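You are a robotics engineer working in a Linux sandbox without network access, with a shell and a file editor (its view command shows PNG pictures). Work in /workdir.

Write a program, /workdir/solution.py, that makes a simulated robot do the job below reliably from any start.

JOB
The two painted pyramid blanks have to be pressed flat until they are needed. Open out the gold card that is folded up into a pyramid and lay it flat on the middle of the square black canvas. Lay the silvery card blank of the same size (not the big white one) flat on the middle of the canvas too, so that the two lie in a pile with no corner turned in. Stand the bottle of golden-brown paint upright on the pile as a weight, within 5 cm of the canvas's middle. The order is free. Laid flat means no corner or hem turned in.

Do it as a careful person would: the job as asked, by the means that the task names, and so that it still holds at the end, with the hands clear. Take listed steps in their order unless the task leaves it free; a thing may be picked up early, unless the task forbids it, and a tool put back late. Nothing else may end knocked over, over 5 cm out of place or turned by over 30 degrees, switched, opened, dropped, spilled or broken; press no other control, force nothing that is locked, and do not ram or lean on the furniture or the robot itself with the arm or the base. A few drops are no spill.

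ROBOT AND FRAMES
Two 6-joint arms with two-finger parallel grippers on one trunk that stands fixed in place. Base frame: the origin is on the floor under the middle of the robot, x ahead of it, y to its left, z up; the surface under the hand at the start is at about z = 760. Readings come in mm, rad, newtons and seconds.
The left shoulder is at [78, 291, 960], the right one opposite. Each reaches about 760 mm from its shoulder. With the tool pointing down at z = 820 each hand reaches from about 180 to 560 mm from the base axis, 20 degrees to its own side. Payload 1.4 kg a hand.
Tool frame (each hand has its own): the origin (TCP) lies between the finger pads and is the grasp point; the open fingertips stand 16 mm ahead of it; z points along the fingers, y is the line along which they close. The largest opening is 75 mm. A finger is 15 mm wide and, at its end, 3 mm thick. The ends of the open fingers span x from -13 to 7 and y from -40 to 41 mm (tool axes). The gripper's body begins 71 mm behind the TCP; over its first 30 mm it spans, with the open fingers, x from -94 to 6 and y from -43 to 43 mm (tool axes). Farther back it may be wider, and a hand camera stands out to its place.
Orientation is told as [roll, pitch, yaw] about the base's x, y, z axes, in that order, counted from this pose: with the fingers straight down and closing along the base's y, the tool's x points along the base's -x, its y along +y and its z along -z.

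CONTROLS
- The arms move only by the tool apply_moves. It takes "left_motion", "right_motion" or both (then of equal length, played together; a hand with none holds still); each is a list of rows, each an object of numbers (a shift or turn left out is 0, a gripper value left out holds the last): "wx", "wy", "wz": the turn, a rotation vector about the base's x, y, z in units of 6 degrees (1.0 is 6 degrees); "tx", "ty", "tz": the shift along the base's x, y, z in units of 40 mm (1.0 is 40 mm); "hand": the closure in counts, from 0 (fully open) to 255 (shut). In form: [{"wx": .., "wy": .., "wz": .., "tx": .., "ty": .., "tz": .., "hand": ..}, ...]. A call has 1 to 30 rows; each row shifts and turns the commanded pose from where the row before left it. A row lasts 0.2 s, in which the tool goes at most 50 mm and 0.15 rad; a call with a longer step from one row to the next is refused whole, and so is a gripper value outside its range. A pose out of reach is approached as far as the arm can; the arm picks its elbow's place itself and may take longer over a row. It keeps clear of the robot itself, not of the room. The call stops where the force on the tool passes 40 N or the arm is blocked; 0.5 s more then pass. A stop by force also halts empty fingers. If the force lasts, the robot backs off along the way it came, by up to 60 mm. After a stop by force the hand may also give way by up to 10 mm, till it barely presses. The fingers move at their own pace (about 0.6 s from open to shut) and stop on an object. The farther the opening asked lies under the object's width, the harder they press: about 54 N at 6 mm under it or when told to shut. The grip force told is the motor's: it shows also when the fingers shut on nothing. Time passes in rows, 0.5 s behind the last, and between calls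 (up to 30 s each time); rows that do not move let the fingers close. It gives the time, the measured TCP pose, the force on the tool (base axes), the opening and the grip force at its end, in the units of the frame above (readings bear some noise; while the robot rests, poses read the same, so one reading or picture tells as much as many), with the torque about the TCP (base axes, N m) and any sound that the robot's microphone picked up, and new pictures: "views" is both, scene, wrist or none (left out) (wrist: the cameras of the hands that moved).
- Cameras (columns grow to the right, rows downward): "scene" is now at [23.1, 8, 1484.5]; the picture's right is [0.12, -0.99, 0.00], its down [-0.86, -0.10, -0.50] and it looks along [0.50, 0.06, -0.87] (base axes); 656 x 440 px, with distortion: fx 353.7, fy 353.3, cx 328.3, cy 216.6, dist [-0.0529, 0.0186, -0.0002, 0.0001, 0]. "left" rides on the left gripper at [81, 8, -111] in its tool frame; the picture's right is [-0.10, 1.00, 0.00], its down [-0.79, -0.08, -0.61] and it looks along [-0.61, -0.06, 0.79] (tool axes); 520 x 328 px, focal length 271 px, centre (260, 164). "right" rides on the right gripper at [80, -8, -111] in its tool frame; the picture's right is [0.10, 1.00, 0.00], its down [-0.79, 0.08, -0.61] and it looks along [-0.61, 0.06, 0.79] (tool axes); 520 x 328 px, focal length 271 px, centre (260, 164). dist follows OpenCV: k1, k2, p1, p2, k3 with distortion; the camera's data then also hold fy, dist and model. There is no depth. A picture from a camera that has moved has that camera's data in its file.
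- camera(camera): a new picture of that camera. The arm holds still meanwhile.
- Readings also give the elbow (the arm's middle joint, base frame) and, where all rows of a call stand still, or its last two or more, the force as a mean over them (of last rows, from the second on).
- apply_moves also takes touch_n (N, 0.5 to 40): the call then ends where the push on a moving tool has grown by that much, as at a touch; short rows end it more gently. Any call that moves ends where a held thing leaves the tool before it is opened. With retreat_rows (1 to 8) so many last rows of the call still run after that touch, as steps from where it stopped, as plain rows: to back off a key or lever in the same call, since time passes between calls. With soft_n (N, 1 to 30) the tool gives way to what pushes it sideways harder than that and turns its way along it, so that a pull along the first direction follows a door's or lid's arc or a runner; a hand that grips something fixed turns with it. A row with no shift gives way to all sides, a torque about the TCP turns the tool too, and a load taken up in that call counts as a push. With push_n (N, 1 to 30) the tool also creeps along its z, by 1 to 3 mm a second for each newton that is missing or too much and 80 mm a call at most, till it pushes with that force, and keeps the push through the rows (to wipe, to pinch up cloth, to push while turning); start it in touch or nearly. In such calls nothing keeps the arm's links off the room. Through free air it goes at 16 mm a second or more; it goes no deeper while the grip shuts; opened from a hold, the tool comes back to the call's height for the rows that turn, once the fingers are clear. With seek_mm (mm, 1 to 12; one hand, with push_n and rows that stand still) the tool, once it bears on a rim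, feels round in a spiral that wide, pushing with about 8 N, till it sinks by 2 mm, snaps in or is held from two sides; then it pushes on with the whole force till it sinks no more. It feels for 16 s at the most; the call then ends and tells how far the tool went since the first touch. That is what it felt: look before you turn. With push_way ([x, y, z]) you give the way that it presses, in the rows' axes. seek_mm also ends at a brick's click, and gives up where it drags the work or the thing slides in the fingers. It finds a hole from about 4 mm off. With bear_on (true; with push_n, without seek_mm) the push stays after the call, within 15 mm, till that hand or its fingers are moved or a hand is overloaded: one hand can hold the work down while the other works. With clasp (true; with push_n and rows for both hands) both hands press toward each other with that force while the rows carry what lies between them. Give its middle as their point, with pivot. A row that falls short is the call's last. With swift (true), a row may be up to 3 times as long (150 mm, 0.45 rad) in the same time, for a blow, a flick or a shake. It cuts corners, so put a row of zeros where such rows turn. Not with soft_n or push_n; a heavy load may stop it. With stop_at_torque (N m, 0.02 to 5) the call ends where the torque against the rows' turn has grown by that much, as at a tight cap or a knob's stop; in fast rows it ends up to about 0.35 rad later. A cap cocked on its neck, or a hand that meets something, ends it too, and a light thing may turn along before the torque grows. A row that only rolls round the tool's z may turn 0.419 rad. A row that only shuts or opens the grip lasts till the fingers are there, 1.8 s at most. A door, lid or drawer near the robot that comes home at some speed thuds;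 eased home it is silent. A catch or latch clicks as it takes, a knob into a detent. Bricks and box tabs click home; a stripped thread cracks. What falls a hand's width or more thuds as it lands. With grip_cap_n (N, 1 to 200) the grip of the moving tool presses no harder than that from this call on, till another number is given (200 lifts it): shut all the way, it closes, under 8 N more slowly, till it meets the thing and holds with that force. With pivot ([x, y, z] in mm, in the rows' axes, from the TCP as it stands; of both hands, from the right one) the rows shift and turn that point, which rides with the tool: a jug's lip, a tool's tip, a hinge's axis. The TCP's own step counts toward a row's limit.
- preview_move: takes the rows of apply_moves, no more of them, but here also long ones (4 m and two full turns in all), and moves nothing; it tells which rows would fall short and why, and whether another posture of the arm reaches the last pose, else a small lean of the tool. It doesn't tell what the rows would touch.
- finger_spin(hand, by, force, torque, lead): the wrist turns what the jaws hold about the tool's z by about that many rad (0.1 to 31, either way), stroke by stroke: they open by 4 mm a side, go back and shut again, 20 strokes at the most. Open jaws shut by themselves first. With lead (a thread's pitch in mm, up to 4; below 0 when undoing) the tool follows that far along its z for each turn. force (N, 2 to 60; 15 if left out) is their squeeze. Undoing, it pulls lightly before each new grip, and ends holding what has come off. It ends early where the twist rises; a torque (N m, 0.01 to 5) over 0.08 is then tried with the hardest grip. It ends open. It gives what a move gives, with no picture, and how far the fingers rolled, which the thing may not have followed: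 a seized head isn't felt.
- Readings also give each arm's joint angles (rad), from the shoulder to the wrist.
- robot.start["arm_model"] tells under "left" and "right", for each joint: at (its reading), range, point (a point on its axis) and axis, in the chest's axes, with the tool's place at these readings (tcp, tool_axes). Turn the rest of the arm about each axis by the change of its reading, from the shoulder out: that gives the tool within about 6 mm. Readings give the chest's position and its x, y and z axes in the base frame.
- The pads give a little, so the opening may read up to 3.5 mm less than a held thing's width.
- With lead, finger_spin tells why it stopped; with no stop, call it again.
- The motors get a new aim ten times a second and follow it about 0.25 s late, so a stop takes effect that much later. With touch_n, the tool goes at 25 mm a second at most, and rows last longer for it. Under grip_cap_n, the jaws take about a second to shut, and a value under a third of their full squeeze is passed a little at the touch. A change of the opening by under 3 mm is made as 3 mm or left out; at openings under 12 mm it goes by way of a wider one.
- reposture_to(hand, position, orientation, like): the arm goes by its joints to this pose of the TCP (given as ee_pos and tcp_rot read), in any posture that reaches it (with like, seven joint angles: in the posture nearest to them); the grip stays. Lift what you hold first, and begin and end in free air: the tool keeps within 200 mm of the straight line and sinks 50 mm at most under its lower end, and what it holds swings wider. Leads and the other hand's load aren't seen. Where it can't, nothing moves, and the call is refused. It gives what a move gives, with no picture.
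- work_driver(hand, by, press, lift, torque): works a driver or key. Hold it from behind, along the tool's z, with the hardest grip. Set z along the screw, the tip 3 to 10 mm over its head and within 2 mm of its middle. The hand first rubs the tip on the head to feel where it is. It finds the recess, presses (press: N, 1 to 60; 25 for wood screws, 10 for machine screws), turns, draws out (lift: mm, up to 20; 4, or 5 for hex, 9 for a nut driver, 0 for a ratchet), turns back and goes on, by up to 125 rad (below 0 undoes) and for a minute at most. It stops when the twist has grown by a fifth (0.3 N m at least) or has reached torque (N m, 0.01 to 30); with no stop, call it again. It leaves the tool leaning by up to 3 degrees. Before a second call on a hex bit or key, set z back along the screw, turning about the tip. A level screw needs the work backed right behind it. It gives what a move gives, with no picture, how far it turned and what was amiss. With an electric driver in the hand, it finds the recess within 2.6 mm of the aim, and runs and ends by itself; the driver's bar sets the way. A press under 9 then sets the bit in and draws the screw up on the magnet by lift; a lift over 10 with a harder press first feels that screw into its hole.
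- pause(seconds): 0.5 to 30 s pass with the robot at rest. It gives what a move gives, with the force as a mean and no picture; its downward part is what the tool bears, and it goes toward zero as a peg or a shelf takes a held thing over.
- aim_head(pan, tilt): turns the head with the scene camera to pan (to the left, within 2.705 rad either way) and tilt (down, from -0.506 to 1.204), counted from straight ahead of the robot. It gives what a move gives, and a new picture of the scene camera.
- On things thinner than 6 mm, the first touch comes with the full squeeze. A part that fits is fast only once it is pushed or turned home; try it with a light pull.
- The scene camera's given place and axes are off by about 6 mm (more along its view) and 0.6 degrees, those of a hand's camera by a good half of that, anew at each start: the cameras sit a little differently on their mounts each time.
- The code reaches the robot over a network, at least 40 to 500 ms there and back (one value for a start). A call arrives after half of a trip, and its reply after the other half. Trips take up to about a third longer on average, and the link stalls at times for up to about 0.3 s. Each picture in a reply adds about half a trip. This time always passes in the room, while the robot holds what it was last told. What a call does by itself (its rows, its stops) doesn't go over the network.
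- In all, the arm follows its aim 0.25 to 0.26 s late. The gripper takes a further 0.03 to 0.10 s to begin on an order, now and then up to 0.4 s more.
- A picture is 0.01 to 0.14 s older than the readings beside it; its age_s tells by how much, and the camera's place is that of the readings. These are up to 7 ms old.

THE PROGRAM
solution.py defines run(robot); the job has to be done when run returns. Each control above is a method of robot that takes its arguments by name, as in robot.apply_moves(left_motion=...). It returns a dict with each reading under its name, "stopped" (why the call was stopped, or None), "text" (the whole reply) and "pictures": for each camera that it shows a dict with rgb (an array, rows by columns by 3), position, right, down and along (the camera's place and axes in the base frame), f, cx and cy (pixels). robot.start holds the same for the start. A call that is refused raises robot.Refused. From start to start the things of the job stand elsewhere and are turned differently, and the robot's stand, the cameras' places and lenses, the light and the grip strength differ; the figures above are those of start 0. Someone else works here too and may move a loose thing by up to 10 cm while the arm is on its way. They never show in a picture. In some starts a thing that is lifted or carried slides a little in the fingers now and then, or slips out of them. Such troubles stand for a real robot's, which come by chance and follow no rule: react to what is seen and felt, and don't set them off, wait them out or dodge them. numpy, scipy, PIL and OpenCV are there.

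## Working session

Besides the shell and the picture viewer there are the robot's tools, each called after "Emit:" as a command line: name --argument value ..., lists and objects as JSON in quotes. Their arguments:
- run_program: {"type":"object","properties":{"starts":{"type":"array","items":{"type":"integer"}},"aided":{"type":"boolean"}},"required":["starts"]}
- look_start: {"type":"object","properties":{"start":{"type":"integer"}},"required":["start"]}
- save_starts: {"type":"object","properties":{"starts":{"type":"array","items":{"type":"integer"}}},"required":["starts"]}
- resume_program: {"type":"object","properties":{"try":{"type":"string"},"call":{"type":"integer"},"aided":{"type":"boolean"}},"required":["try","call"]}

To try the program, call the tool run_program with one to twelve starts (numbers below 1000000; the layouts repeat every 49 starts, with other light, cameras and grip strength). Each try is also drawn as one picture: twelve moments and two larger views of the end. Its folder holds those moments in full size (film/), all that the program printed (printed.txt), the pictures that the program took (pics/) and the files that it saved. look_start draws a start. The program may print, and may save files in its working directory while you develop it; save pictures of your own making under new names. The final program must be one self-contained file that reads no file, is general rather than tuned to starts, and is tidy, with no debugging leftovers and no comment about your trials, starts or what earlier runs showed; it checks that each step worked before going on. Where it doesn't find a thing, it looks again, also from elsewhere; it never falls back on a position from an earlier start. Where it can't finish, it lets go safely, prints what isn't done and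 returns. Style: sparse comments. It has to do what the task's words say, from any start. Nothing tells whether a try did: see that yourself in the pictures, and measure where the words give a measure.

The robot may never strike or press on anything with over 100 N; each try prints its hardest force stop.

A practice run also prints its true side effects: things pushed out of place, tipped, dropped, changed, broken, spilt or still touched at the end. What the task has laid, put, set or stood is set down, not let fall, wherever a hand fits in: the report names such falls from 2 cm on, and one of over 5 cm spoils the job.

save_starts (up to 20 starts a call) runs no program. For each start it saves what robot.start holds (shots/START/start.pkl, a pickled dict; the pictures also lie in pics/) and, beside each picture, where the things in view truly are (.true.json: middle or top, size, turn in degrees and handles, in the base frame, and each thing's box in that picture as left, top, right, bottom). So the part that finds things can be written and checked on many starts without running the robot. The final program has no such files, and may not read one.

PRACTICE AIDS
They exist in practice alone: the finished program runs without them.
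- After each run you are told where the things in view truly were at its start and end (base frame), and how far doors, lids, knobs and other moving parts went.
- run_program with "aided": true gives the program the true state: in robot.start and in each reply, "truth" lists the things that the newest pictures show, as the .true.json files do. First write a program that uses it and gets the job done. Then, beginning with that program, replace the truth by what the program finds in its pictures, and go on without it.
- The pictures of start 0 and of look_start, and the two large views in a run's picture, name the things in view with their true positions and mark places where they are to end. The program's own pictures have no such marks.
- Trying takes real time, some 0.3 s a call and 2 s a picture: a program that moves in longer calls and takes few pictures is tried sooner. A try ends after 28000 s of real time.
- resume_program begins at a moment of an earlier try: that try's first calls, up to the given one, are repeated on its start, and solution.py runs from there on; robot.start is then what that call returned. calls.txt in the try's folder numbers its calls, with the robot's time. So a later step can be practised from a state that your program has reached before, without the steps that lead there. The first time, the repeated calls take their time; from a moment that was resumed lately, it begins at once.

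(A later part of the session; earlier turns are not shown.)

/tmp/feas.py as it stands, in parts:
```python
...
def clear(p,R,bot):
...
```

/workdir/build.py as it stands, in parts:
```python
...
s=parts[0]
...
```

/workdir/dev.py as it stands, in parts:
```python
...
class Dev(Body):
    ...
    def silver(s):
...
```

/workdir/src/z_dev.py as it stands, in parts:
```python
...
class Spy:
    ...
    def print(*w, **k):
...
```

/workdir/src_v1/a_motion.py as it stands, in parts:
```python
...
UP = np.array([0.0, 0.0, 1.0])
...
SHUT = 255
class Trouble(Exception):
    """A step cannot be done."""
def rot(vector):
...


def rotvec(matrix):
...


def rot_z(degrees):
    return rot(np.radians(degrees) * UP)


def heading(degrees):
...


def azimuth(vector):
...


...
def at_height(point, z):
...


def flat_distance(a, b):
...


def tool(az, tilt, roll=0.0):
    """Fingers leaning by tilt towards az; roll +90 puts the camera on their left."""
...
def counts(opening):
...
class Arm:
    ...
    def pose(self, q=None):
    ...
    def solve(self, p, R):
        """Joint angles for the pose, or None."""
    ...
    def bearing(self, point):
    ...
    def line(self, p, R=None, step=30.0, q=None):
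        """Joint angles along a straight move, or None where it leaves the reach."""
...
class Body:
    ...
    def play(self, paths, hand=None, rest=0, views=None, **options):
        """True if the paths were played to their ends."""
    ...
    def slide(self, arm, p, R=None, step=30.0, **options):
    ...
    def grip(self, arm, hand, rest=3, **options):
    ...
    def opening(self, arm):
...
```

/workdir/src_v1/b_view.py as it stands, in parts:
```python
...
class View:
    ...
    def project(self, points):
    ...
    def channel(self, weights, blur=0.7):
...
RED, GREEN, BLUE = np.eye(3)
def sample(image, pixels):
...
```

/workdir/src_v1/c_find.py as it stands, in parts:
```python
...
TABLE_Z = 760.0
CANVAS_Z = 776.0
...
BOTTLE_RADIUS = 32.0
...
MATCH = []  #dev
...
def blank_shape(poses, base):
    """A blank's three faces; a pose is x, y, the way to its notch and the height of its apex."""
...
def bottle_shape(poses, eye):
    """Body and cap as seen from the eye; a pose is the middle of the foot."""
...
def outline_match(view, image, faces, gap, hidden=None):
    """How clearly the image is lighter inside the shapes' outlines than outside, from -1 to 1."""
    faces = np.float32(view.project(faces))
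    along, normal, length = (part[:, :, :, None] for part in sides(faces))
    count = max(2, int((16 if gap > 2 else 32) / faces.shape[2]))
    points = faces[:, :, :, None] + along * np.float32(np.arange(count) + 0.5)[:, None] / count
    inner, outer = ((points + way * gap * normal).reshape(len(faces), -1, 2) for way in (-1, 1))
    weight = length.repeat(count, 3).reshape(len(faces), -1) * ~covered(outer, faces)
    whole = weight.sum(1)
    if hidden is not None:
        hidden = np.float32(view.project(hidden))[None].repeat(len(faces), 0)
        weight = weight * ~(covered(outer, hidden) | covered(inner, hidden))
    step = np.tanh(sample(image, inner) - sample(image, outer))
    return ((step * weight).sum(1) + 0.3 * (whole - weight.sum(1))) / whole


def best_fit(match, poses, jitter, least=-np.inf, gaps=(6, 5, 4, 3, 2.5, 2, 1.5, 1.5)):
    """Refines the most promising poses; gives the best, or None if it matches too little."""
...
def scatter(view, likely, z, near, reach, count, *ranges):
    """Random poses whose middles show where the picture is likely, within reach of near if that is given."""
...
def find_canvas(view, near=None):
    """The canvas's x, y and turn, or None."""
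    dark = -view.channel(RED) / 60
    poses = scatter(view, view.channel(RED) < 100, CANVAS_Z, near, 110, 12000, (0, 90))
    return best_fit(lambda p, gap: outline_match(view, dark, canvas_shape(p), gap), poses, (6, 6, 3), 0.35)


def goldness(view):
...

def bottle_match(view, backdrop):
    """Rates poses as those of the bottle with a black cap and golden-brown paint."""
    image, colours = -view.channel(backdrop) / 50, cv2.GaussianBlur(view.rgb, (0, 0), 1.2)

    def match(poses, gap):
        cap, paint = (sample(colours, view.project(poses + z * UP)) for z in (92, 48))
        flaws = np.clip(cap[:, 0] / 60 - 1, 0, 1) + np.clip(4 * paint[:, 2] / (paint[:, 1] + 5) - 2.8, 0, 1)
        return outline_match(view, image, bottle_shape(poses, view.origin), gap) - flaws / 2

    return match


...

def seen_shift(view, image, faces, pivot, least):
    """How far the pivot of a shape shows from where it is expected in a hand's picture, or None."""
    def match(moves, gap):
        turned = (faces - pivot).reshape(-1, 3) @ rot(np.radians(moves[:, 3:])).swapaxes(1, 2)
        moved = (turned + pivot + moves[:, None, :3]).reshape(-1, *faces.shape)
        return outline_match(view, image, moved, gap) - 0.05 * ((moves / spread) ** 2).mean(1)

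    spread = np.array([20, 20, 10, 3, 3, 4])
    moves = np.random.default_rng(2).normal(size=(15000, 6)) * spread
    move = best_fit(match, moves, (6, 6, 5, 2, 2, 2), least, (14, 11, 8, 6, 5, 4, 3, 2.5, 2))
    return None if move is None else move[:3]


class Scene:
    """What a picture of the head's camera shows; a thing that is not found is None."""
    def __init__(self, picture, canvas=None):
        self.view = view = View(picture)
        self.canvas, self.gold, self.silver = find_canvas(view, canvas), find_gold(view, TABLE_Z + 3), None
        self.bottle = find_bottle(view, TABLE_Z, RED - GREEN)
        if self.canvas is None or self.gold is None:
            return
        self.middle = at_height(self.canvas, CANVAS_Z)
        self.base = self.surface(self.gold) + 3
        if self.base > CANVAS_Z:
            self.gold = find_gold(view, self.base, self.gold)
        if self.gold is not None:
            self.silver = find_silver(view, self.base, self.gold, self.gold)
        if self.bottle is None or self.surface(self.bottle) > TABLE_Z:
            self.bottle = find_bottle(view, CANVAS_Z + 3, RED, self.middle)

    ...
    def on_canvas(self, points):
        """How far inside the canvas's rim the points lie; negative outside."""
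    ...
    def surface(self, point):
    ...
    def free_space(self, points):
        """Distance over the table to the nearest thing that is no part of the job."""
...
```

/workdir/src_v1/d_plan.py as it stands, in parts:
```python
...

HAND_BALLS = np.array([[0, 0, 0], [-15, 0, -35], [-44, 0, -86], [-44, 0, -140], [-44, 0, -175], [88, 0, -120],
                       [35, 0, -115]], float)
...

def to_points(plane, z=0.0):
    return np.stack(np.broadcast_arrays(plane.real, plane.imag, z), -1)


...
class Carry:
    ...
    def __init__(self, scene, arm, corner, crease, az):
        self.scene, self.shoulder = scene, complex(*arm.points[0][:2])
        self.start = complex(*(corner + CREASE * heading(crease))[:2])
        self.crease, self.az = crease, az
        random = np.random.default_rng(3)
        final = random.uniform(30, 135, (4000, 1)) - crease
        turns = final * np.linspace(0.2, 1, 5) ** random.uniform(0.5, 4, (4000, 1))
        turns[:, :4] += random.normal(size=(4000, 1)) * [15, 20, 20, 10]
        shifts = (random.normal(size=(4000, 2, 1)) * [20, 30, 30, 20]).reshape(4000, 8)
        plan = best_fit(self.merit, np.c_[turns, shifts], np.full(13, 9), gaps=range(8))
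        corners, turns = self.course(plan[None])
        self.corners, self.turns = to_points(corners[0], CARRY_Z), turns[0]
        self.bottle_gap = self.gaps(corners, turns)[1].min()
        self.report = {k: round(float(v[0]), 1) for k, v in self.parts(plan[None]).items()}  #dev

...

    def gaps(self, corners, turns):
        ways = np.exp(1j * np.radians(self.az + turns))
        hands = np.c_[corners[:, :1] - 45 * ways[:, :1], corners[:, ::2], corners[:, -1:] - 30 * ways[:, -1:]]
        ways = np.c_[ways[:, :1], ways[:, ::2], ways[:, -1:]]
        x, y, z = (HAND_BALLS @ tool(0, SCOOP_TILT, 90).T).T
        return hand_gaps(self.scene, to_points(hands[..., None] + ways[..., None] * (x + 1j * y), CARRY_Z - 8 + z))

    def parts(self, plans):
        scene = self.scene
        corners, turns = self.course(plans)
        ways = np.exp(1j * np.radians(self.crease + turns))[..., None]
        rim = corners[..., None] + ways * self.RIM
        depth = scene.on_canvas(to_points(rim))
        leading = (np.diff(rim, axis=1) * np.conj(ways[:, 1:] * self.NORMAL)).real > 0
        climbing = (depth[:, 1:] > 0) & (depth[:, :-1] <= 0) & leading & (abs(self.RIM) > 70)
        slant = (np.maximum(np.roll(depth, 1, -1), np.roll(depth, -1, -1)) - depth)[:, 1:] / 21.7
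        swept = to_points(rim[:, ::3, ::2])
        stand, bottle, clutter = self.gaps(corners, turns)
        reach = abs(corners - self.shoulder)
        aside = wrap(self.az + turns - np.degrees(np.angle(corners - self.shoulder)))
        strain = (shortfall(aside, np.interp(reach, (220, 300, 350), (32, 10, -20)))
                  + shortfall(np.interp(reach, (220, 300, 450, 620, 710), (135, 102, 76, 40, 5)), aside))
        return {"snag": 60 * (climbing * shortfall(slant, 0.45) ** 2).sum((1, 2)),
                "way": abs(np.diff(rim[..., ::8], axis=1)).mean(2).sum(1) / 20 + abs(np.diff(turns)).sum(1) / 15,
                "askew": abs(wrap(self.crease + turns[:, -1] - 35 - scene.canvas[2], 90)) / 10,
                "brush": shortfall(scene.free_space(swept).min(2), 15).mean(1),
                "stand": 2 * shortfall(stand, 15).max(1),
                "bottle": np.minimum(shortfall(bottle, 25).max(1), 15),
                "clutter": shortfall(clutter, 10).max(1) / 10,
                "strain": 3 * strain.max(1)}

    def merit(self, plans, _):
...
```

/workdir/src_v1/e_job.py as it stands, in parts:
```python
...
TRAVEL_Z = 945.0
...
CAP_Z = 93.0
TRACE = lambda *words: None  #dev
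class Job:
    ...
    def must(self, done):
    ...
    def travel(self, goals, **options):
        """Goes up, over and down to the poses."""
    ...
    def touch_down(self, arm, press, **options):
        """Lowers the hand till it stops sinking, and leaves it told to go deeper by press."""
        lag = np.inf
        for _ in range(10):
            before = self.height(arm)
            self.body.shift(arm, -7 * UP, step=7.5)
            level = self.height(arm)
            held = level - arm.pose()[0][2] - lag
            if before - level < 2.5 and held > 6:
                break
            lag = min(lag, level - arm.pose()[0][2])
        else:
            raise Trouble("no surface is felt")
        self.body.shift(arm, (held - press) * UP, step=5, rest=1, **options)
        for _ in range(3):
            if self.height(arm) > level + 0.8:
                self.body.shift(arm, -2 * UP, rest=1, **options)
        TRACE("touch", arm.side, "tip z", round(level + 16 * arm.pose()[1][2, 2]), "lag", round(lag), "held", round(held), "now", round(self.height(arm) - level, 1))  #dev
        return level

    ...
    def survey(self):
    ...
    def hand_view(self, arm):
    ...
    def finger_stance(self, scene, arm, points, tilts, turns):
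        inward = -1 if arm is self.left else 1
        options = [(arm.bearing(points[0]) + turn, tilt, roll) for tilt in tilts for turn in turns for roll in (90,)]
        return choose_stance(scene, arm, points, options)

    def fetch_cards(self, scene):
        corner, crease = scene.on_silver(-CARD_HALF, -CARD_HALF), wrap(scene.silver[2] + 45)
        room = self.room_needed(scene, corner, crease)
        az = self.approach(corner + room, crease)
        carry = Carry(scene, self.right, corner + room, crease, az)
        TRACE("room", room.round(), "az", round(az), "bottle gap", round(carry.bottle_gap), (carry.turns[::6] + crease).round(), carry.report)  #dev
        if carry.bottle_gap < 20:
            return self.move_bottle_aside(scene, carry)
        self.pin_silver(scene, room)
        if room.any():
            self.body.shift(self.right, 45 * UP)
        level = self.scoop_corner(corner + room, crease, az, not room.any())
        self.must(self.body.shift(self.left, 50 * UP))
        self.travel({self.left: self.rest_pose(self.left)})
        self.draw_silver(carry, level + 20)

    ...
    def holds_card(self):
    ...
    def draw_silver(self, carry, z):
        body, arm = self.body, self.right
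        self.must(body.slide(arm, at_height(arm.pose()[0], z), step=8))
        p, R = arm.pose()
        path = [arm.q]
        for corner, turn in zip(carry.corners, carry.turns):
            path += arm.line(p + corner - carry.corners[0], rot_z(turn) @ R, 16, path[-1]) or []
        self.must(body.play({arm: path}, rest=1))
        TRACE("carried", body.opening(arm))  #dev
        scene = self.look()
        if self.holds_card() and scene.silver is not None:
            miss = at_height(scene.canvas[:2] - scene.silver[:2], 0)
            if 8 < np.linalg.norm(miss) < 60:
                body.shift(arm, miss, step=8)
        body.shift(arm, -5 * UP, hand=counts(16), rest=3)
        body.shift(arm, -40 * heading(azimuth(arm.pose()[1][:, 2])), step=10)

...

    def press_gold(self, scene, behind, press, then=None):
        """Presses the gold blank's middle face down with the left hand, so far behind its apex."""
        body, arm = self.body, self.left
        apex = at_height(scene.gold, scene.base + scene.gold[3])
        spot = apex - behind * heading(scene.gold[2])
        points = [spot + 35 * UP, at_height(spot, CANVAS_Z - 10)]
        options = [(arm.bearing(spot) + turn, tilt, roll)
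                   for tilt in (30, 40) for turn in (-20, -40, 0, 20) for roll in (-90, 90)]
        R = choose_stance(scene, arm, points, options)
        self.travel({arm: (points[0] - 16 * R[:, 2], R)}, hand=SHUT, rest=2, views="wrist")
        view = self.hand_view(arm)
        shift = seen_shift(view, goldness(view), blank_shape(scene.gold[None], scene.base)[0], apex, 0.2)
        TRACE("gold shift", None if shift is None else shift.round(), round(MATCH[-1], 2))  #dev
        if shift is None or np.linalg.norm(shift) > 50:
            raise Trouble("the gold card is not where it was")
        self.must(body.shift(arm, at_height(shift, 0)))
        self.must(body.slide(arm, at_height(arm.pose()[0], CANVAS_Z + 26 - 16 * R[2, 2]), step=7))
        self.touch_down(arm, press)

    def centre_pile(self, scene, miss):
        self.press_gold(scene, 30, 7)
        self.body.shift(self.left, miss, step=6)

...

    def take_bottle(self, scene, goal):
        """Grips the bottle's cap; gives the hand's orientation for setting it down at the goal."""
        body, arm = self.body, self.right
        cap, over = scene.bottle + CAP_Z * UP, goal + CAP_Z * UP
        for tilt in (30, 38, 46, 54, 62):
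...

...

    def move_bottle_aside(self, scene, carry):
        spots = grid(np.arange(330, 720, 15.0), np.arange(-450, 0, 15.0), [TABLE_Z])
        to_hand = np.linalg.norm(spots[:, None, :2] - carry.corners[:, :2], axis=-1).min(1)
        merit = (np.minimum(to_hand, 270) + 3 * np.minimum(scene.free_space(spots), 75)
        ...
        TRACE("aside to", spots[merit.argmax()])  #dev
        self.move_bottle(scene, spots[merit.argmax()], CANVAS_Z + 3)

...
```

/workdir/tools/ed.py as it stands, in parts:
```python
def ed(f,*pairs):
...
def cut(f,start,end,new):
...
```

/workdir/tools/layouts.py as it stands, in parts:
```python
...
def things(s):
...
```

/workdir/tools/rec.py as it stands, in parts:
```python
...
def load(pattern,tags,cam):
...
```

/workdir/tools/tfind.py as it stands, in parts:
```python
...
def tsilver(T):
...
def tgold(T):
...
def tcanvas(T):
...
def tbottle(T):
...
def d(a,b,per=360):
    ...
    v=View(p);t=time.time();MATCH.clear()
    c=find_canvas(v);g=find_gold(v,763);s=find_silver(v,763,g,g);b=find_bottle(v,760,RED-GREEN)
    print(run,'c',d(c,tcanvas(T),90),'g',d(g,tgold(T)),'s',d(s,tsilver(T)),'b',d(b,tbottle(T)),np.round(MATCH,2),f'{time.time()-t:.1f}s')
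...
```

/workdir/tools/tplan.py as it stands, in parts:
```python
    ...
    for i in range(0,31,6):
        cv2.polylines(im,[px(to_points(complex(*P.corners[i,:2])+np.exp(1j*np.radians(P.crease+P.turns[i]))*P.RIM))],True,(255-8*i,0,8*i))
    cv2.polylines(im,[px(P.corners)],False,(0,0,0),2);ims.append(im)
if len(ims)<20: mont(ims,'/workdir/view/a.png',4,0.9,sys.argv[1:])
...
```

View /workdir/view/a.png

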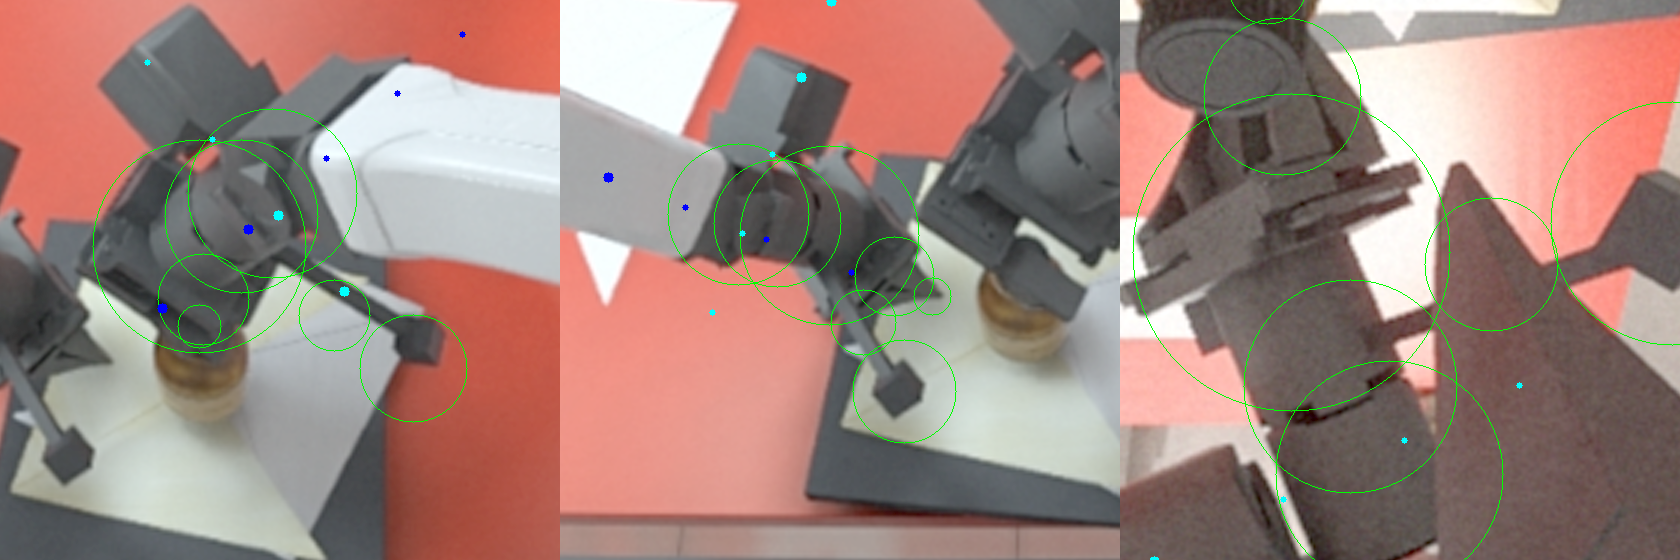

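```bash
cd /workdir
python - <<'E'
import sys;sys.path.insert(0,'tools')
from ed import *
ed('a_motion.py','''    return rot(np.radians(degrees) * UP)''','''    return rot(np.multiply.outer(np.radians(degrees), UP))''')
ed('c_find.py','''    step = np.tanh(sample(image, inner) - sample(image, outer))
''','''    step = np.tanh(np.atleast_3d(sample(image, inner) - sample(image, outer)).max(-1))
''','"""How clearly the image is lighter inside','"""How clearly some layer of the image is lighter inside',
'''    dark = -view.channel(RED) / 60
    poses = scatter(view, view.channel(RED) < 100, CANVAS_Z, near, 110, 12000, (0, 90))
''','''    dark = -view.channel(RED) / 60
    poses = scatter(view, cv2.dilate(dark, np.ones((91, 91))) > -1.7, CANVAS_Z, near, 110, 30000, (0, 90))
''')
cut('c_find.py','def bottle_match','def seen_shift','''def bottleness(view):
    """The bottle is darker than the cards and dishes, and less red than the table."""
    return np.dstack([view.channel(-RED), view.channel(GREEN - RED)]) / 50


def find_bottle(view, base, near=None):
    """The middle of the foot of the upright bottle with a black cap and golden-brown paint, or None."""
    image, colours = bottleness(view), cv2.GaussianBlur(view.rgb, (0, 0), 1.2)

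    def match(poses, gap):
        cap, paint = (sample(colours, view.project(poses + z * UP)) for z in (92, 48))
        flaws = np.clip(cap[:, 0] / 60 - 1, 0, 1) + np.clip(4 * paint[:, 2] / (paint[:, 1] + 5) - 2.8, 0, 1)
        return outline_match(view, image, bottle_shape(poses, view.origin), gap) - flaws / 2

    poses = scatter(view, view.channel(RED) < 80, base + 92, near, 40, 15000, (base, base))
    return best_fit(match, poses, (4, 4, 0), 0.6, (4, 3, 2.5, 2, 1.5, 1.5))


''')
ed('c_find.py','find_bottle(view, TABLE_Z, RED - GREEN)','find_bottle(view, TABLE_Z)','''        if self.bottle is None or self.surface(self.bottle) > TABLE_Z:
            self.bottle = find_bottle(view, CANVAS_Z + 3, RED, self.middle)''','''        if self.bottle is not None and self.surface(self.bottle) > TABLE_Z:
            self.bottle = find_bottle(view, CANVAS_Z + 2, self.bottle)''')
cut('d_plan.py','HAND_BALLS =','def to_points','''HAND_BALLS = np.array([[0, 0, 0], [-15, 0, -35], [-44, 0, -86], [-44, 0, -130], [88, 0, -120], [35, 0, -115],
                       [-44, 0, -166]], float)
HAND_RADII = np.array([14, 28, 62, 40, 26, 20, 42, 46], float)
STAND_FRONT, STAND_TOP = 170.0, 870.0
CLUTTER_TOP = TABLE_Z + 100
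SCOOP_TILT = 55.0
CARRY_Z = TABLE_Z + 42
BITE = 20.0


def hand_balls(arm, p, R):
    """Middles of balls that enclose the hand, its camera and the motor that stands out from the wrist."""
    balls = p[..., None, :] + HAND_BALLS @ R.swapaxes(-1, -2)
    wrist = balls[..., -1, :]
    out = np.cross(R[..., 2], np.cross(UP, wrist - arm.points[0]))
    motor = wrist + 75 * out / np.linalg.norm(out, axis=-1, keepdims=True)
    return np.concatenate([balls, motor[..., None, :]], -2)


def beside_or_above(aside, balls, top):
    return (np.hypot(np.maximum(aside, 0), np.maximum(balls[..., 2] - top, 0)) - HAND_RADII).min(-1)


def hand_gaps(scene, balls):
    """A hand's distances from the robot's stand, the bottle and the other things."""
    to_bottle = np.linalg.norm(balls[..., :2] - scene.bottle[:2], axis=-1) - BOTTLE_RADIUS
    return (beside_or_above(balls[..., 0] - STAND_FRONT, balls, STAND_TOP),
            beside_or_above(to_bottle, balls, scene.bottle[2] + 100),
            beside_or_above(scene.free_space(balls), balls, CLUTTER_TOP))


def shortfall(gaps, wanted):
    return np.maximum(wanted - gaps, 0)


def choose_stance(scene, arm, points, options, ahead=16.0, other=None):
    """The clearest of the options (az, tilt, roll) with which the hand reaches all points; earlier ones are liked."""
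    def cost(index):
        R = tool(*options[index])
        balls = hand_balls(arm, np.array(points) - ahead * R[:, 2], R)
        stand, bottle, clutter = (gaps.min() for gaps in hand_gaps(scene, balls))
        total = 5 * shortfall(stand, 25) + shortfall(clutter, 10) / 2 + 10 * index / len(options)
        if other is not None:
            apart = np.linalg.norm(balls[:, :, None] - hand_balls(other, *other.pose()), axis=-1)
            total += 2 * shortfall((apart - HAND_RADII - HAND_RADII[:, None]).min(), 20)
        return total + (2 * shortfall(bottle, 25) if ahead else 0)

    for index in sorted(range(len(options)), key=cost):
        R = tool(*options[index])
        q = arm.solve(points[0] - ahead * R[:, 2], R)
        if q is not None and all(arm.line(point - ahead * R[:, 2], q=q) for point in points[1:]):
            return R
    raise Trouble("a place is out of reach")


''')
cut('d_plan.py','    def gaps(self','    def parts','''    def gaps(self, corners, turns):
        """The hand's distances, with its coming and going."""
        picks = np.r_[0, 0:31:3, 30]
        along = np.r_[-25, np.full(11, BITE), BITE - 45]
        az = self.az + turns[:, picks]
        p = to_points(corners[:, picks] + along * np.exp(1j * np.radians(az)), CARRY_Z - 10)
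        R = rot_z(az.ravel()).reshape(*az.shape, 3, 3) @ tool(0, SCOOP_TILT, 90)
        return hand_gaps(self.scene, hand_balls(self.arm, p, R))

''')
ed('d_plan.py','self.scene, self.shoulder = scene, complex','self.scene, self.arm, self.shoulder = scene, arm, complex',
 '''        self.corners, self.turns = to_points(corners[0], CARRY_Z), turns[0]
''','''        self.turns = turns[0]
        self.grips = to_points(corners[0] + BITE * np.exp(1j * np.radians(az + self.turns)), CARRY_Z)
''','np.minimum(shortfall(bottle, 25).max(1), 15)','np.minimum(shortfall(bottle, 35).max(1) / 2, 8)','(135, 102, 76, 40, 5)','(125, 95, 70, 36, 5)')
ed('e_job.py','''        for corner, turn in zip(carry.corners, carry.turns):
            path += arm.line(p + corner - carry.corners[0], rot_z''','''        for grip, turn in zip(carry.grips, carry.turns):
            path += arm.line(p + grip - carry.grips[0], rot_z''','carry.corners[:, :2]','carry.grips[:, :2]','carry.bottle_gap < 20','carry.bottle_gap < 25',
'''        options = [(arm.bearing(points[0]) + turn, tilt, roll) for tilt in tilts for turn in turns for roll in (90,)]
''','''        options = [(arm.bearing(points[0]) + turn, tilt, 90) for tilt in tilts for turn in turns]
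''','        inward = -1 if arm is self.left else 1\n','','for _ in range(10):\n            before','for _ in range(24):\n            before')
cut('e_job.py','    def press_gold','    def centre_pile','''    def press_gold(self, scene, behind, press):
        """Presses the gold blank's middle face down with the left hand, so far behind its apex."""
        body, arm = self.body, self.left
        apex = at_height(scene.gold, scene.base + scene.gold[3])
        spot = apex - behind * heading(scene.gold[2])
        options = [(arm.bearing(spot) + turn, tilt, roll)
                   for tilt in (30, 40) for turn in (-20, -40, 0, 20) for roll in (-90, 90)]
        R = choose_stance(scene, arm, [spot + 60 * UP, at_height(spot, CANVAS_Z - 10)], options)
        over = spot + 30 * UP - 16 * R[:, 2]
        lookout = at_height(over + 45 * R[:, 0], CANVAS_Z + 165)
        self.travel({arm: (lookout, R)}, hand=SHUT, rest=2, views="wrist")
        view = self.hand_view(arm)
        shift = seen_shift(view, goldness(view), blank_shape(scene.gold[None], scene.base)[0], apex, 0.25)
        TRACE("gold shift", None if shift is None else shift.round(), round(MATCH[-1], 2))  #dev
        if shift is None or np.linalg.norm(shift) > 50:
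            raise Trouble("the gold card is not where it was")
        self.must(body.slide(arm, over + at_height(shift, 0)))
        self.must(body.slide(arm, at_height(arm.pose()[0], CANVAS_Z + 28 - 16 * R[2, 2]), step=7))
        self.touch_down(arm, press)

''')
cut('e_job.py','    def take_bottle','    def move_bottle_aside','''    def bottle_stances(self, scene, goal):
        """The right hand's orientations for taking the bottle and for setting it down at the goal."""
        arm, cap, over = self.right, scene.bottle + CAP_Z * UP, goal + CAP_Z * UP
        for tilt in (30, 38, 46, 54, 62):
            try:
                return [choose_stance(scene, arm, [at_height(point, TRAVEL_Z), point + 20 * heading(arm.bearing(point))],
                                      [(arm.bearing(point) + turn, tilt, 0) for turn in (0, 15, -15, 30, -30, 45, 60)],
                                      0, self.left) for point in (cap, over)]
            except Trouble:
                continue
        raise Trouble("the bottle is out of reach")

    def take_bottle(self, scene, R):
        """Grips the bottle's cap; gives how far the hand found it from where the head saw it."""
        body, arm, cap = self.body, self.right, scene.bottle + CAP_Z * UP
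        self.travel({arm: (cap - 70 * R[:, 2], R)}, hand=0, rest=2, views="wrist")
        view = self.hand_view(arm)
        shift = seen_shift(view, bottleness(view), bottle_shape(scene.bottle[None], view.origin)[0], cap, 0.5)
        TRACE("bottle tilt", round(np.degrees(np.arccos(-R[2, 2]))), "shift", None if shift is None else shift.round(), round(MATCH[-1], 2))  #dev
        if shift is None or np.linalg.norm(shift) > 50:
            raise Trouble("the bottle is not where it was")
        self.must(body.shift(arm, shift))
        self.must(body.shift(arm, 70 * R[:, 2], step=12, rest=2, views="wrist"))
        body.grip(arm, SHUT, rest=4, views="wrist")
        TRACE("cap", body.opening(arm))  #dev
        if not self.holds_bottle():
            raise Trouble("the bottle's cap was missed")
        return shift

    def holds_bottle(self):
        return 28 < self.body.opening(self.right) < 42 and self.body.reply["right_finger_force"] > 5

    def bottle_route(self, scene, goal):
        """Places for the bottle's foot: close over the table and the pile, and round other things."""
        shares = np.linspace(0, 1, 25)[:, None]
        bow = np.sin(np.pi * shares) * heading(azimuth(goal - scene.bottle) + 90)
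        for width in (0, 30, -30, 60, -60, 100, -100):
            feet = scene.bottle + shares * (goal - scene.bottle) + width * bow
            free = scene.free_space(feet)
            if free.min() >= min(BOTTLE_RADIUS + 10, free[0] - 5, free[-1] - 5):
                feet[:, 2] = np.interp(scene.on_canvas(feet), (-110, -70), (TABLE_Z, CANVAS_Z + 6)) + 16
                return feet
        return np.array([at_height(foot, CLUTTER_TOP + 16) for foot in scene.bottle + shares * (goal - scene.bottle)])

    def move_bottle(self, scene, goal):
        body, arm = self.body, self.right
        first, final = self.bottle_stances(scene, goal)
        shift = at_height(self.take_bottle(scene, first), 0)
        offset, feet = arm.pose()[0] - scene.bottle, self.bottle_route(scene, goal)
        path = [arm.q]
        for share, foot in zip(np.linspace(0, 1, len(feet)), feet):
            R = rot(share * rotvec(final @ first.T)) @ first
            path += arm.line(foot + offset - share * shift / 2, R, 20, path[-1]) or []
        carried = body.play({arm: path}, views="both")
        TRACE("bottle over", body.opening(arm), body.reply["right_finger_force"], "top", feet[:, 2].max())  #dev
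        if not carried or not self.holds_bottle():
            raise Trouble("the bottle was not brought")
        self.let_go(arm)

''')
cut('e_job.py','        self.move_bottle(scene, spots[merit',None,'''        self.move_bottle(scene, spots[merit.argmax()])

    # The whole job

    def let_go(self, arm):
        """Sets down what the hand holds, and draws the hand back."""
        body = self.body
        if arm is self.right and self.holds_bottle():
            self.touch_down(arm, 3)
            body.grip(arm, counts(48))
            body.grip(arm, 0, rest=2)
        elif arm is self.right and self.holds_card():
            body.grip(arm, counts(16))
            body.shift(arm, -45 * heading(azimuth(arm.pose()[1][:, 2])), step=10)
            return
        if arm.pose()[0][2] < TRAVEL_Z - 20:
            body.shift(arm, -55 * arm.pose()[1][:, 2], step=12)

    def next_step(self):
        """Does what is due next; True if nothing is."""
        scene = self.survey()
        miss = scene.middle - at_height((scene.gold[:2] + scene.silver[:2]) / 2, CANVAS_Z)
        place = at_height((scene.gold[:2] + scene.middle[:2]) / 2, CANVAS_Z + 2)
        if scene.bottle[2] > TABLE_Z:
            if flat_distance(scene.bottle, scene.middle) < 32:
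                return True
            self.move_bottle(scene, place)
        elif flat_distance(scene.silver, scene.middle) > 110:
            self.fetch_cards(scene)
        elif scene.gold[3] > 62:
            self.press_gold(scene, 18, 8)
        elif np.linalg.norm(miss) > 22:
            self.centre_pile(scene, miss)
        else:
            self.press_gold(scene, 72, 5)
            self.move_bottle(scene, place)
        return False


def run(robot):
    job = Job(robot)
    for _ in range(10):
        try:
            if job.next_step():
                return
        except Trouble as trouble:
            print("Trying again:", trouble)
            job.let_go(job.right)
            job.let_go(job.left)
''')
E
sed -i 's/P.corners\[i,:2\])/P.grips[i,:2])-20*np.exp(1j*np.radians(az+P.turns[i]))/; s/px(P.corners)/px(P.grips)/' tools/tplan.py; sed -i 's/find_bottle(v,760,RED-GREEN)/find_bottle(v,760)/' tools/tfind.py
cat > tools/tscene.py <<'E'
import sys,time;sys.path[:0]=['/workdir/tools','/workdir/src']
from tfind import *
for run,tag,p,T,rep in load(sys.argv[1],sys.argv[2],'scene'):
    MATCH.clear();t=time.time();s=Scene(p)
    print(run,tag[:6],'c',d(s.canvas,tcanvas(T),90),'g',d(s.gold,tgold(T)),'s',d(s.silver,tsilver(T)),'b',d(s.bottle,tbottle(T)),np.round(MATCH,2),f'{time.time()-t:.1f}s')
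E
python build.py; python tools/tscene.py 022 'survey|draw.*'; python tools/tscene.py 019 survey; python tools/tplan.py 0 4 12 24 26 39 41 42 44
```

```text
022_start0 survey c [3,1,0] g [7,7,-1,1] s [7,7,-1,0] b [9,2,0] [0.7  0.7  0.77 0.79] 1.0s
022_start0 draw_s c [4,3,1] g [4,5,0,0] s [5,-1,2,0] b None [0.56 0.49 0.37 0.55 0.74] 1.0s
022_start0 survey c [3,2,0] g [4,4,0,1] s [3,1,0,0] b [8,2,0] [0.61 0.5  0.71 0.55 0.77] 1.0s
022_start0 survey c [3,3,0] g [4,5,0,1] s [3,3,0,0] b [8,4,0] [0.58 0.5  0.69 0.53 0.76] 1.0s
022_start0 survey c [3,2,-1] g [4,4,0,0] s [2,1,0,0] b [7,4,0] [0.55 0.69 0.71 0.72 0.65] 1.0s
022_start0 survey c [3,3,1] g [4,4,0,0] s [2,1,0,0] b [7,3,0] [0.6  0.68 0.71 0.72 0.64] 1.0s
022_start0 survey c [3,2,0] g [4,6,0,13] s [2,2,0,0] b [4,4,1] [0.61 0.6  0.7  0.66 0.62 0.71] 1.2s
019_start21 survey c [0,-3,0] g [-7,0,-2,2] s [-3,-2,0,0] b [3,1,0] [0.8  0.77 0.81 0.79] 0.9s
019_start26 survey c [-3,16,0] g [3,21,-2,1] s [2,20,0,0] b [-2,16,0] [0.76 0.72 0.8  0.77] 0.8s
019_start9 survey c [-6,11,0] g [-5,17,-1,1] s [-3,16,0,0] b [-1,14,0] [0.73 0.78 0.8  0.8 ] 0.8s
0 room 0 off 5 bgap 43 [30, 30, 31, 47, 67, 91] {}
4 room 0 off 4 bgap -16 [30, 32, 45, 50, 83, 113] {'bottle': 8.0}
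12 room 0 off 4 bgap -30 [30, 26, 25, 65, 85, 105] {'snag': 1.6, 'bottle': 8.0}
24 room 0 off 4 bgap 35 [30, 31, 36, 49, 74, 92] {}
26 room 0 off 9 bgap 36 [30, 42, 51, 65, 78, 94] {}
39 room 0 off 4 bgap 8 [30, 26, 25, 59, 79, 114] {'snag': 0.8, 'bottle': 8.0}
41 room 70 off -0 bgap 36 [30, 39, 48, 60, 70, 84] {}
42 room 40 off 2 bgap 42 [30, 34, 40, 50, 62, 72] {}
44 room 40 off 2 bgap 27 [30, 23, 20, 30, 52, 68] {'bottle': 4.1}
1.536102533340454
```

Emit:
run_program --starts '[50,66,54,97]' --aided true

```text
start 50: the program ran to its end; ended at 247 s after 120 calls; force stops 1, the hardest at 40 N; side effects: none; picture: runs/023_start50/film.png
truly, at the start (base frame, mm): folded gold pyramid middle [726.0, 142.0, 792.0], its own corners [[603.0, 150.0, 767.0], [603.0, 141.0, 767.0], [789.0, 32.0, 762.0], [795.0, 248.0, 762.0]], 73% lying open; middle of the canvas top [378.0, 105.0, 775.0], turned -94.0 degrees; top silver blank middle [672.0, 139.0, 764.0], its own corners [[774.0, 1.0, 764.0], [828.0, 210.0, 761.0], [615.0, 263.0, 767.0], [558.0, 59.0, 766.0]], 100% lying open; gold paint bottle middle [594.0, -261.0, 807.0], turned -169.0 degrees; black canvas panel middle [378.0, 105.0, 768.0], turned -94.0 degrees; gold paint cap middle [594.0, -261.0, 849.0], turned -169.0 degrees; dial middle [290.0, -470.0, 808.0], turned to 0.0 degrees (shut 0.0, open 355.0); kitchen timer middle [290.0, -470.0, 777.0], turned 100.0 degrees
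truly, at the end (base frame, mm): folded gold pyramid middle [371.0, 119.0, 777.0], its own corners [[203.0, 108.0, 779.0], [352.0, -48.0, 779.0], [507.0, 100.0, 781.0], [359.0, 256.0, 782.0]], 100% lying open; middle of the canvas top [378.0, 105.0, 775.0], turned -94.0 degrees; top silver blank middle [358.0, 90.0, 777.0], its own corners [[524.0, 50.0, 777.0], [430.0, 245.0, 777.0], [233.0, 148.0, 778.0], [322.0, -46.0, 780.0]], 100% lying open; gold paint bottle middle [364.0, 97.0, 824.0], turned -106.0 degrees; small spray bottle trigger middle [320.0, -649.0, 940.0], turned to -0.0 degrees (shut 0.0, open 20.0); dial middle [290.0, -470.0, 808.0], turned to 0.0 degrees (shut 0.0, open 355.0); small spray bottle middle [310.0, -620.0, 872.0], turned 110.0 degrees; kitchen timer middle [290.0, -470.0, 777.0], turned 100.0 degrees; brush rinsing jar middle [450.0, -500.0, 807.0], turned 90.0 degrees; gold paint cap middle [364.0, 97.0, 866.0], turned -106.0 degrees; sponge middle [550.0, -610.0, 775.0]; big white pyramid blank middle [564.0, 436.0, 761.0], its own corners [[426.0, 594.0, 762.0], [361.0, 334.0, 761.0], [656.0, 286.0, 764.0], [698.0, 545.0, 765.0]], 100% lying open; dish of gold paint middle [590.0, -380.0, 774.0], turned 90.0 degrees
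truly, parts that move: dial turns from 0 (shut) to 355 (open) degrees: 0 at the start, 0 to 0 on the way, 0 at the end; small spray bottle trigger turns from 0 (shut) to 20 (open) degrees: -0 at the start, -0 to -0 on the way, -0 at the end
Trying again: a move was stopped

start 66: the program ran to its end; ended at 254 s after 152 calls; force stops 0; side effects: none; picture: runs/023_start66/film.png
truly, at the start (base frame, mm): folded gold pyramid middle [726.0, 192.0, 792.0], its own corners [[603.0, 200.0, 767.0], [603.0, 191.0, 767.0], [789.0, 82.0, 762.0], [795.0, 298.0, 762.0]], 73% lying open; middle of the canvas top [386.0, 182.0, 775.0], turned -95.0 degrees; top silver blank middle [672.0, 189.0, 764.0], its own corners [[774.0, 51.0, 764.0], [828.0, 260.0, 761.0], [615.0, 314.0, 767.0], [558.0, 109.0, 766.0]], 100% lying open; gold paint bottle middle [478.0, -40.0, 807.0], turned -58.0 degrees; gold paint cap middle [478.0, -40.0, 849.0], turned -58.0 degrees; black canvas panel middle [386.0, 182.0, 768.0], turned -95.0 degrees; dial middle [290.0, -420.0, 808.0], turned to 0.0 degrees (shut 0.0, open 355.0); big white pyramid blank middle [564.0, 486.0, 761.0], its own corners [[425.0, 644.0, 762.0], [361.0, 384.0, 761.0], [656.0, 336.0, 764.0], [698.0, 595.0, 765.0]], 100% lying open; kitchen timer middle [290.0, -420.0, 777.0], turned 100.0 degrees
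truly, at the end (base frame, mm): folded gold pyramid middle [406.0, 199.0, 778.0], its own corners [[238.0, 204.0, 780.0], [372.0, 34.0, 779.0], [540.0, 168.0, 783.0], [408.0, 337.0, 783.0]], 100% lying open; middle of the canvas top [386.0, 182.0, 775.0], turned -95.0 degrees; top silver blank middle [376.0, 165.0, 777.0], its own corners [[540.0, 116.0, 777.0], [458.0, 316.0, 777.0], [255.0, 230.0, 779.0], [332.0, 32.0, 780.0]], 100% lying open; gold paint bottle middle [369.0, 163.0, 824.0], turned -68.0 degrees; small spray bottle middle [310.0, -570.0, 872.0], turned 110.0 degrees; dial middle [290.0, -420.0, 808.0], turned to 0.0 degrees (shut 0.0, open 355.0); kitchen timer middle [290.0, -420.0, 777.0], turned 100.0 degrees; brush rinsing jar middle [450.0, -450.0, 807.0], turned 90.0 degrees; gold paint cap middle [369.0, 163.0, 866.0], turned -68.0 degrees; sponge middle [550.0, -560.0, 775.0]; big white pyramid blank middle [564.0, 486.0, 761.0], its own corners [[425.0, 644.0, 762.0], [361.0, 384.0, 761.0], [656.0, 336.0, 764.0], [698.0, 595.0, 765.0]], 100% lying open; black canvas panel middle [386.0, 182.0, 768.0], turned -95.0 degrees
truly, parts that move: dial turns from 0 (shut) to 355 (open) degrees: 0 at the start, 0 to 0 on the way, 0 at the end
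Trying again: the bottle was not brought
Trying again: the bottle's cap was missed

start 54: the program ran to its end; ended at 141 s after 83 calls; force stops 0; side effects: none; picture: runs/023_start54/film.png
truly, at the start (base frame, mm): folded gold pyramid middle [726.0, 142.0, 789.0], its own corners [[602.0, 152.0, 762.0], [601.0, 139.0, 763.0], [789.0, 32.0, 760.0], [795.0, 248.0, 760.0]], 75% lying open; middle of the canvas top [415.0, 56.0, 775.0], turned -92.0 degrees; top silver blank middle [672.0, 139.0, 761.0], its own corners [[774.0, 1.0, 761.0], [828.0, 210.0, 760.0], [615.0, 264.0, 763.0], [557.0, 59.0, 763.0]], 100% lying open; gold paint bottle middle [667.0, -150.0, 807.0], turned 116.0 degrees; black canvas panel middle [415.0, 56.0, 768.0], turned -92.0 degrees; dial middle [290.0, -470.0, 808.0], turned to 0.0 degrees (shut 0.0, open 355.0); gold paint cap middle [667.0, -150.0, 849.0], turned 116.0 degrees; kitchen timer middle [290.0, -470.0, 777.0], turned 100.0 degrees; dish of gold paint middle [590.0, -380.0, 774.0], turned 90.0 degrees; brush rinsing jar middle [450.0, -500.0, 807.0], turned 90.0 degrees
truly, at the end (base frame, mm): folded gold pyramid middle [433.0, 78.0, 778.0], its own corners [[267.0, 105.0, 780.0], [378.0, -81.0, 778.0], [562.0, 30.0, 782.0], [452.0, 215.0, 783.0]], 100% lying open; middle of the canvas top [415.0, 56.0, 775.0], turned -92.0 degrees; top silver blank middle [394.0, 51.0, 777.0], its own corners [[552.0, -15.0, 777.0], [491.0, 193.0, 777.0], [281.0, 128.0, 779.0], [337.0, -77.0, 780.0]], 100% lying open; gold paint bottle middle [408.0, 48.0, 824.0], turned -153.0 degrees; dial middle [290.0, -470.0, 808.0], turned to 0.0 degrees (shut 0.0, open 355.0); small spray bottle middle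 [310.0, -620.0, 872.0], turned 110.0 degrees; kitchen timer middle [290.0, -470.0, 777.0], turned 100.0 degrees; brush rinsing jar middle [450.0, -500.0, 807.0], turned 90.0 degrees; big white pyramid blank middle [564.0, 436.0, 761.0], its own corners [[425.0, 594.0, 762.0], [361.0, 334.0, 761.0], [656.0, 286.0, 764.0], [698.0, 545.0, 765.0]], 100% lying open; sponge middle [550.0, -610.0, 775.0]; dish of gold paint middle [590.0, -380.0, 774.0], turned 90.0 degrees
truly, parts that move: dial turns from 0 (shut) to 355 (open) degrees: 0 at the start, 0 to 0 on the way, 0 at the end

start 97: the program ran to its end; ended at 157 s after 120 calls; force stops 0; side effects: silver blank is still touched; picture: runs/023_start97/film.png
truly, at the start (base frame, mm): folded gold pyramid middle [625.0, 260.0, 792.0], its own corners [[532.0, 179.0, 767.0], [539.0, 172.0, 767.0], [747.0, 227.0, 762.0], [599.0, 384.0, 762.0]], 73% lying open; middle of the canvas top [447.0, -100.0, 775.0], turned -15.0 degrees; top silver blank middle [590.0, 220.0, 764.0], its own corners [[759.0, 194.0, 764.0], [649.0, 381.0, 761.0], [461.0, 268.0, 767.0], [565.0, 82.0, 766.0]], 100% lying open; gold paint bottle middle [736.0, -203.0, 807.0], turned 180.0 degrees; black canvas panel middle [447.0, -100.0, 768.0], turned -15.0 degrees; big white pyramid blank middle [303.0, 353.0, 761.0], its own corners [[93.0, 367.0, 762.0], [231.0, 138.0, 761.0], [474.0, 313.0, 764.0], [320.0, 525.0, 765.0]], 100% lying open
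truly, at the end (base frame, mm): folded gold pyramid middle [708.0, -110.0, 819.0], its own corners [[692.0, -226.0, 864.0], [689.0, -226.0, 860.0], [820.0, -86.0, 760.0], [606.0, -58.0, 760.0]], 60% lying open; middle of the canvas top [447.0, -100.0, 775.0], turned -15.0 degrees; top silver blank middle [201.0, -430.0, 901.0], its own corners [[309.0, -560.0, 873.0], [236.0, -414.0, 734.0], [134.0, -312.0, 899.0], [193.0, -460.0, 1037.0]], 36% lying open; gold paint bottle middle [736.0, -203.0, 807.0], turned 180.0 degrees; big white pyramid blank middle [303.0, 353.0, 761.0], its own corners [[93.0, 367.0, 762.0], [231.0, 138.0, 761.0], [474.0, 313.0, 764.0], [320.0, 525.0, 765.0]], 100% lying open; strip of clear tape middle [-70.0, 527.0, 809.0], its own corners [[-45.0, 542.0, 808.0], [-59.0, 554.0, 808.0], [-96.0, 512.0, 810.0], [-81.0, 499.0, 810.0]], 100% lying open; strip of clear tape middle [-93.0, 549.0, 809.0], its own corners [[-64.0, 562.0, 807.0], [-77.0, 576.0, 807.0], [-121.0, 536.0, 810.0], [-109.0, 522.0, 810.0]], 100% lying open; strip of clear tape middle [-115.0, 572.0, 810.0], its own corners [[-90.0, 585.0, 808.0], [-104.0, 598.0, 808.0], [-140.0, 559.0, 810.0], [-126.0, 546.0, 810.0]], 100% lying open; tape rail middle [-117.0, 548.0, 785.0], turned 135.0 degrees; strip of clear tape middle [-138.0, 595.0, 809.0], its own corners [[-109.0, 605.0, 807.0], [-121.0, 620.0, 807.0], [-166.0, 584.0, 810.0], [-154.0, 569.0, 810.0]], 100% lying open
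Trying again: the silver card's corner was missed
Trying again: not found: bottle
Trying again: not found: silver card, bottle
Trying again: not found: silver card, bottle
Trying again: not found: silver card, bottle
Trying again: not found: silver card, bottle
Trying again: not found: silver card, bottle
Trying again: not found: silver card, bottle
Trying again: not found: silver card, bottle
Trying again: not found: silver card, bottle
```

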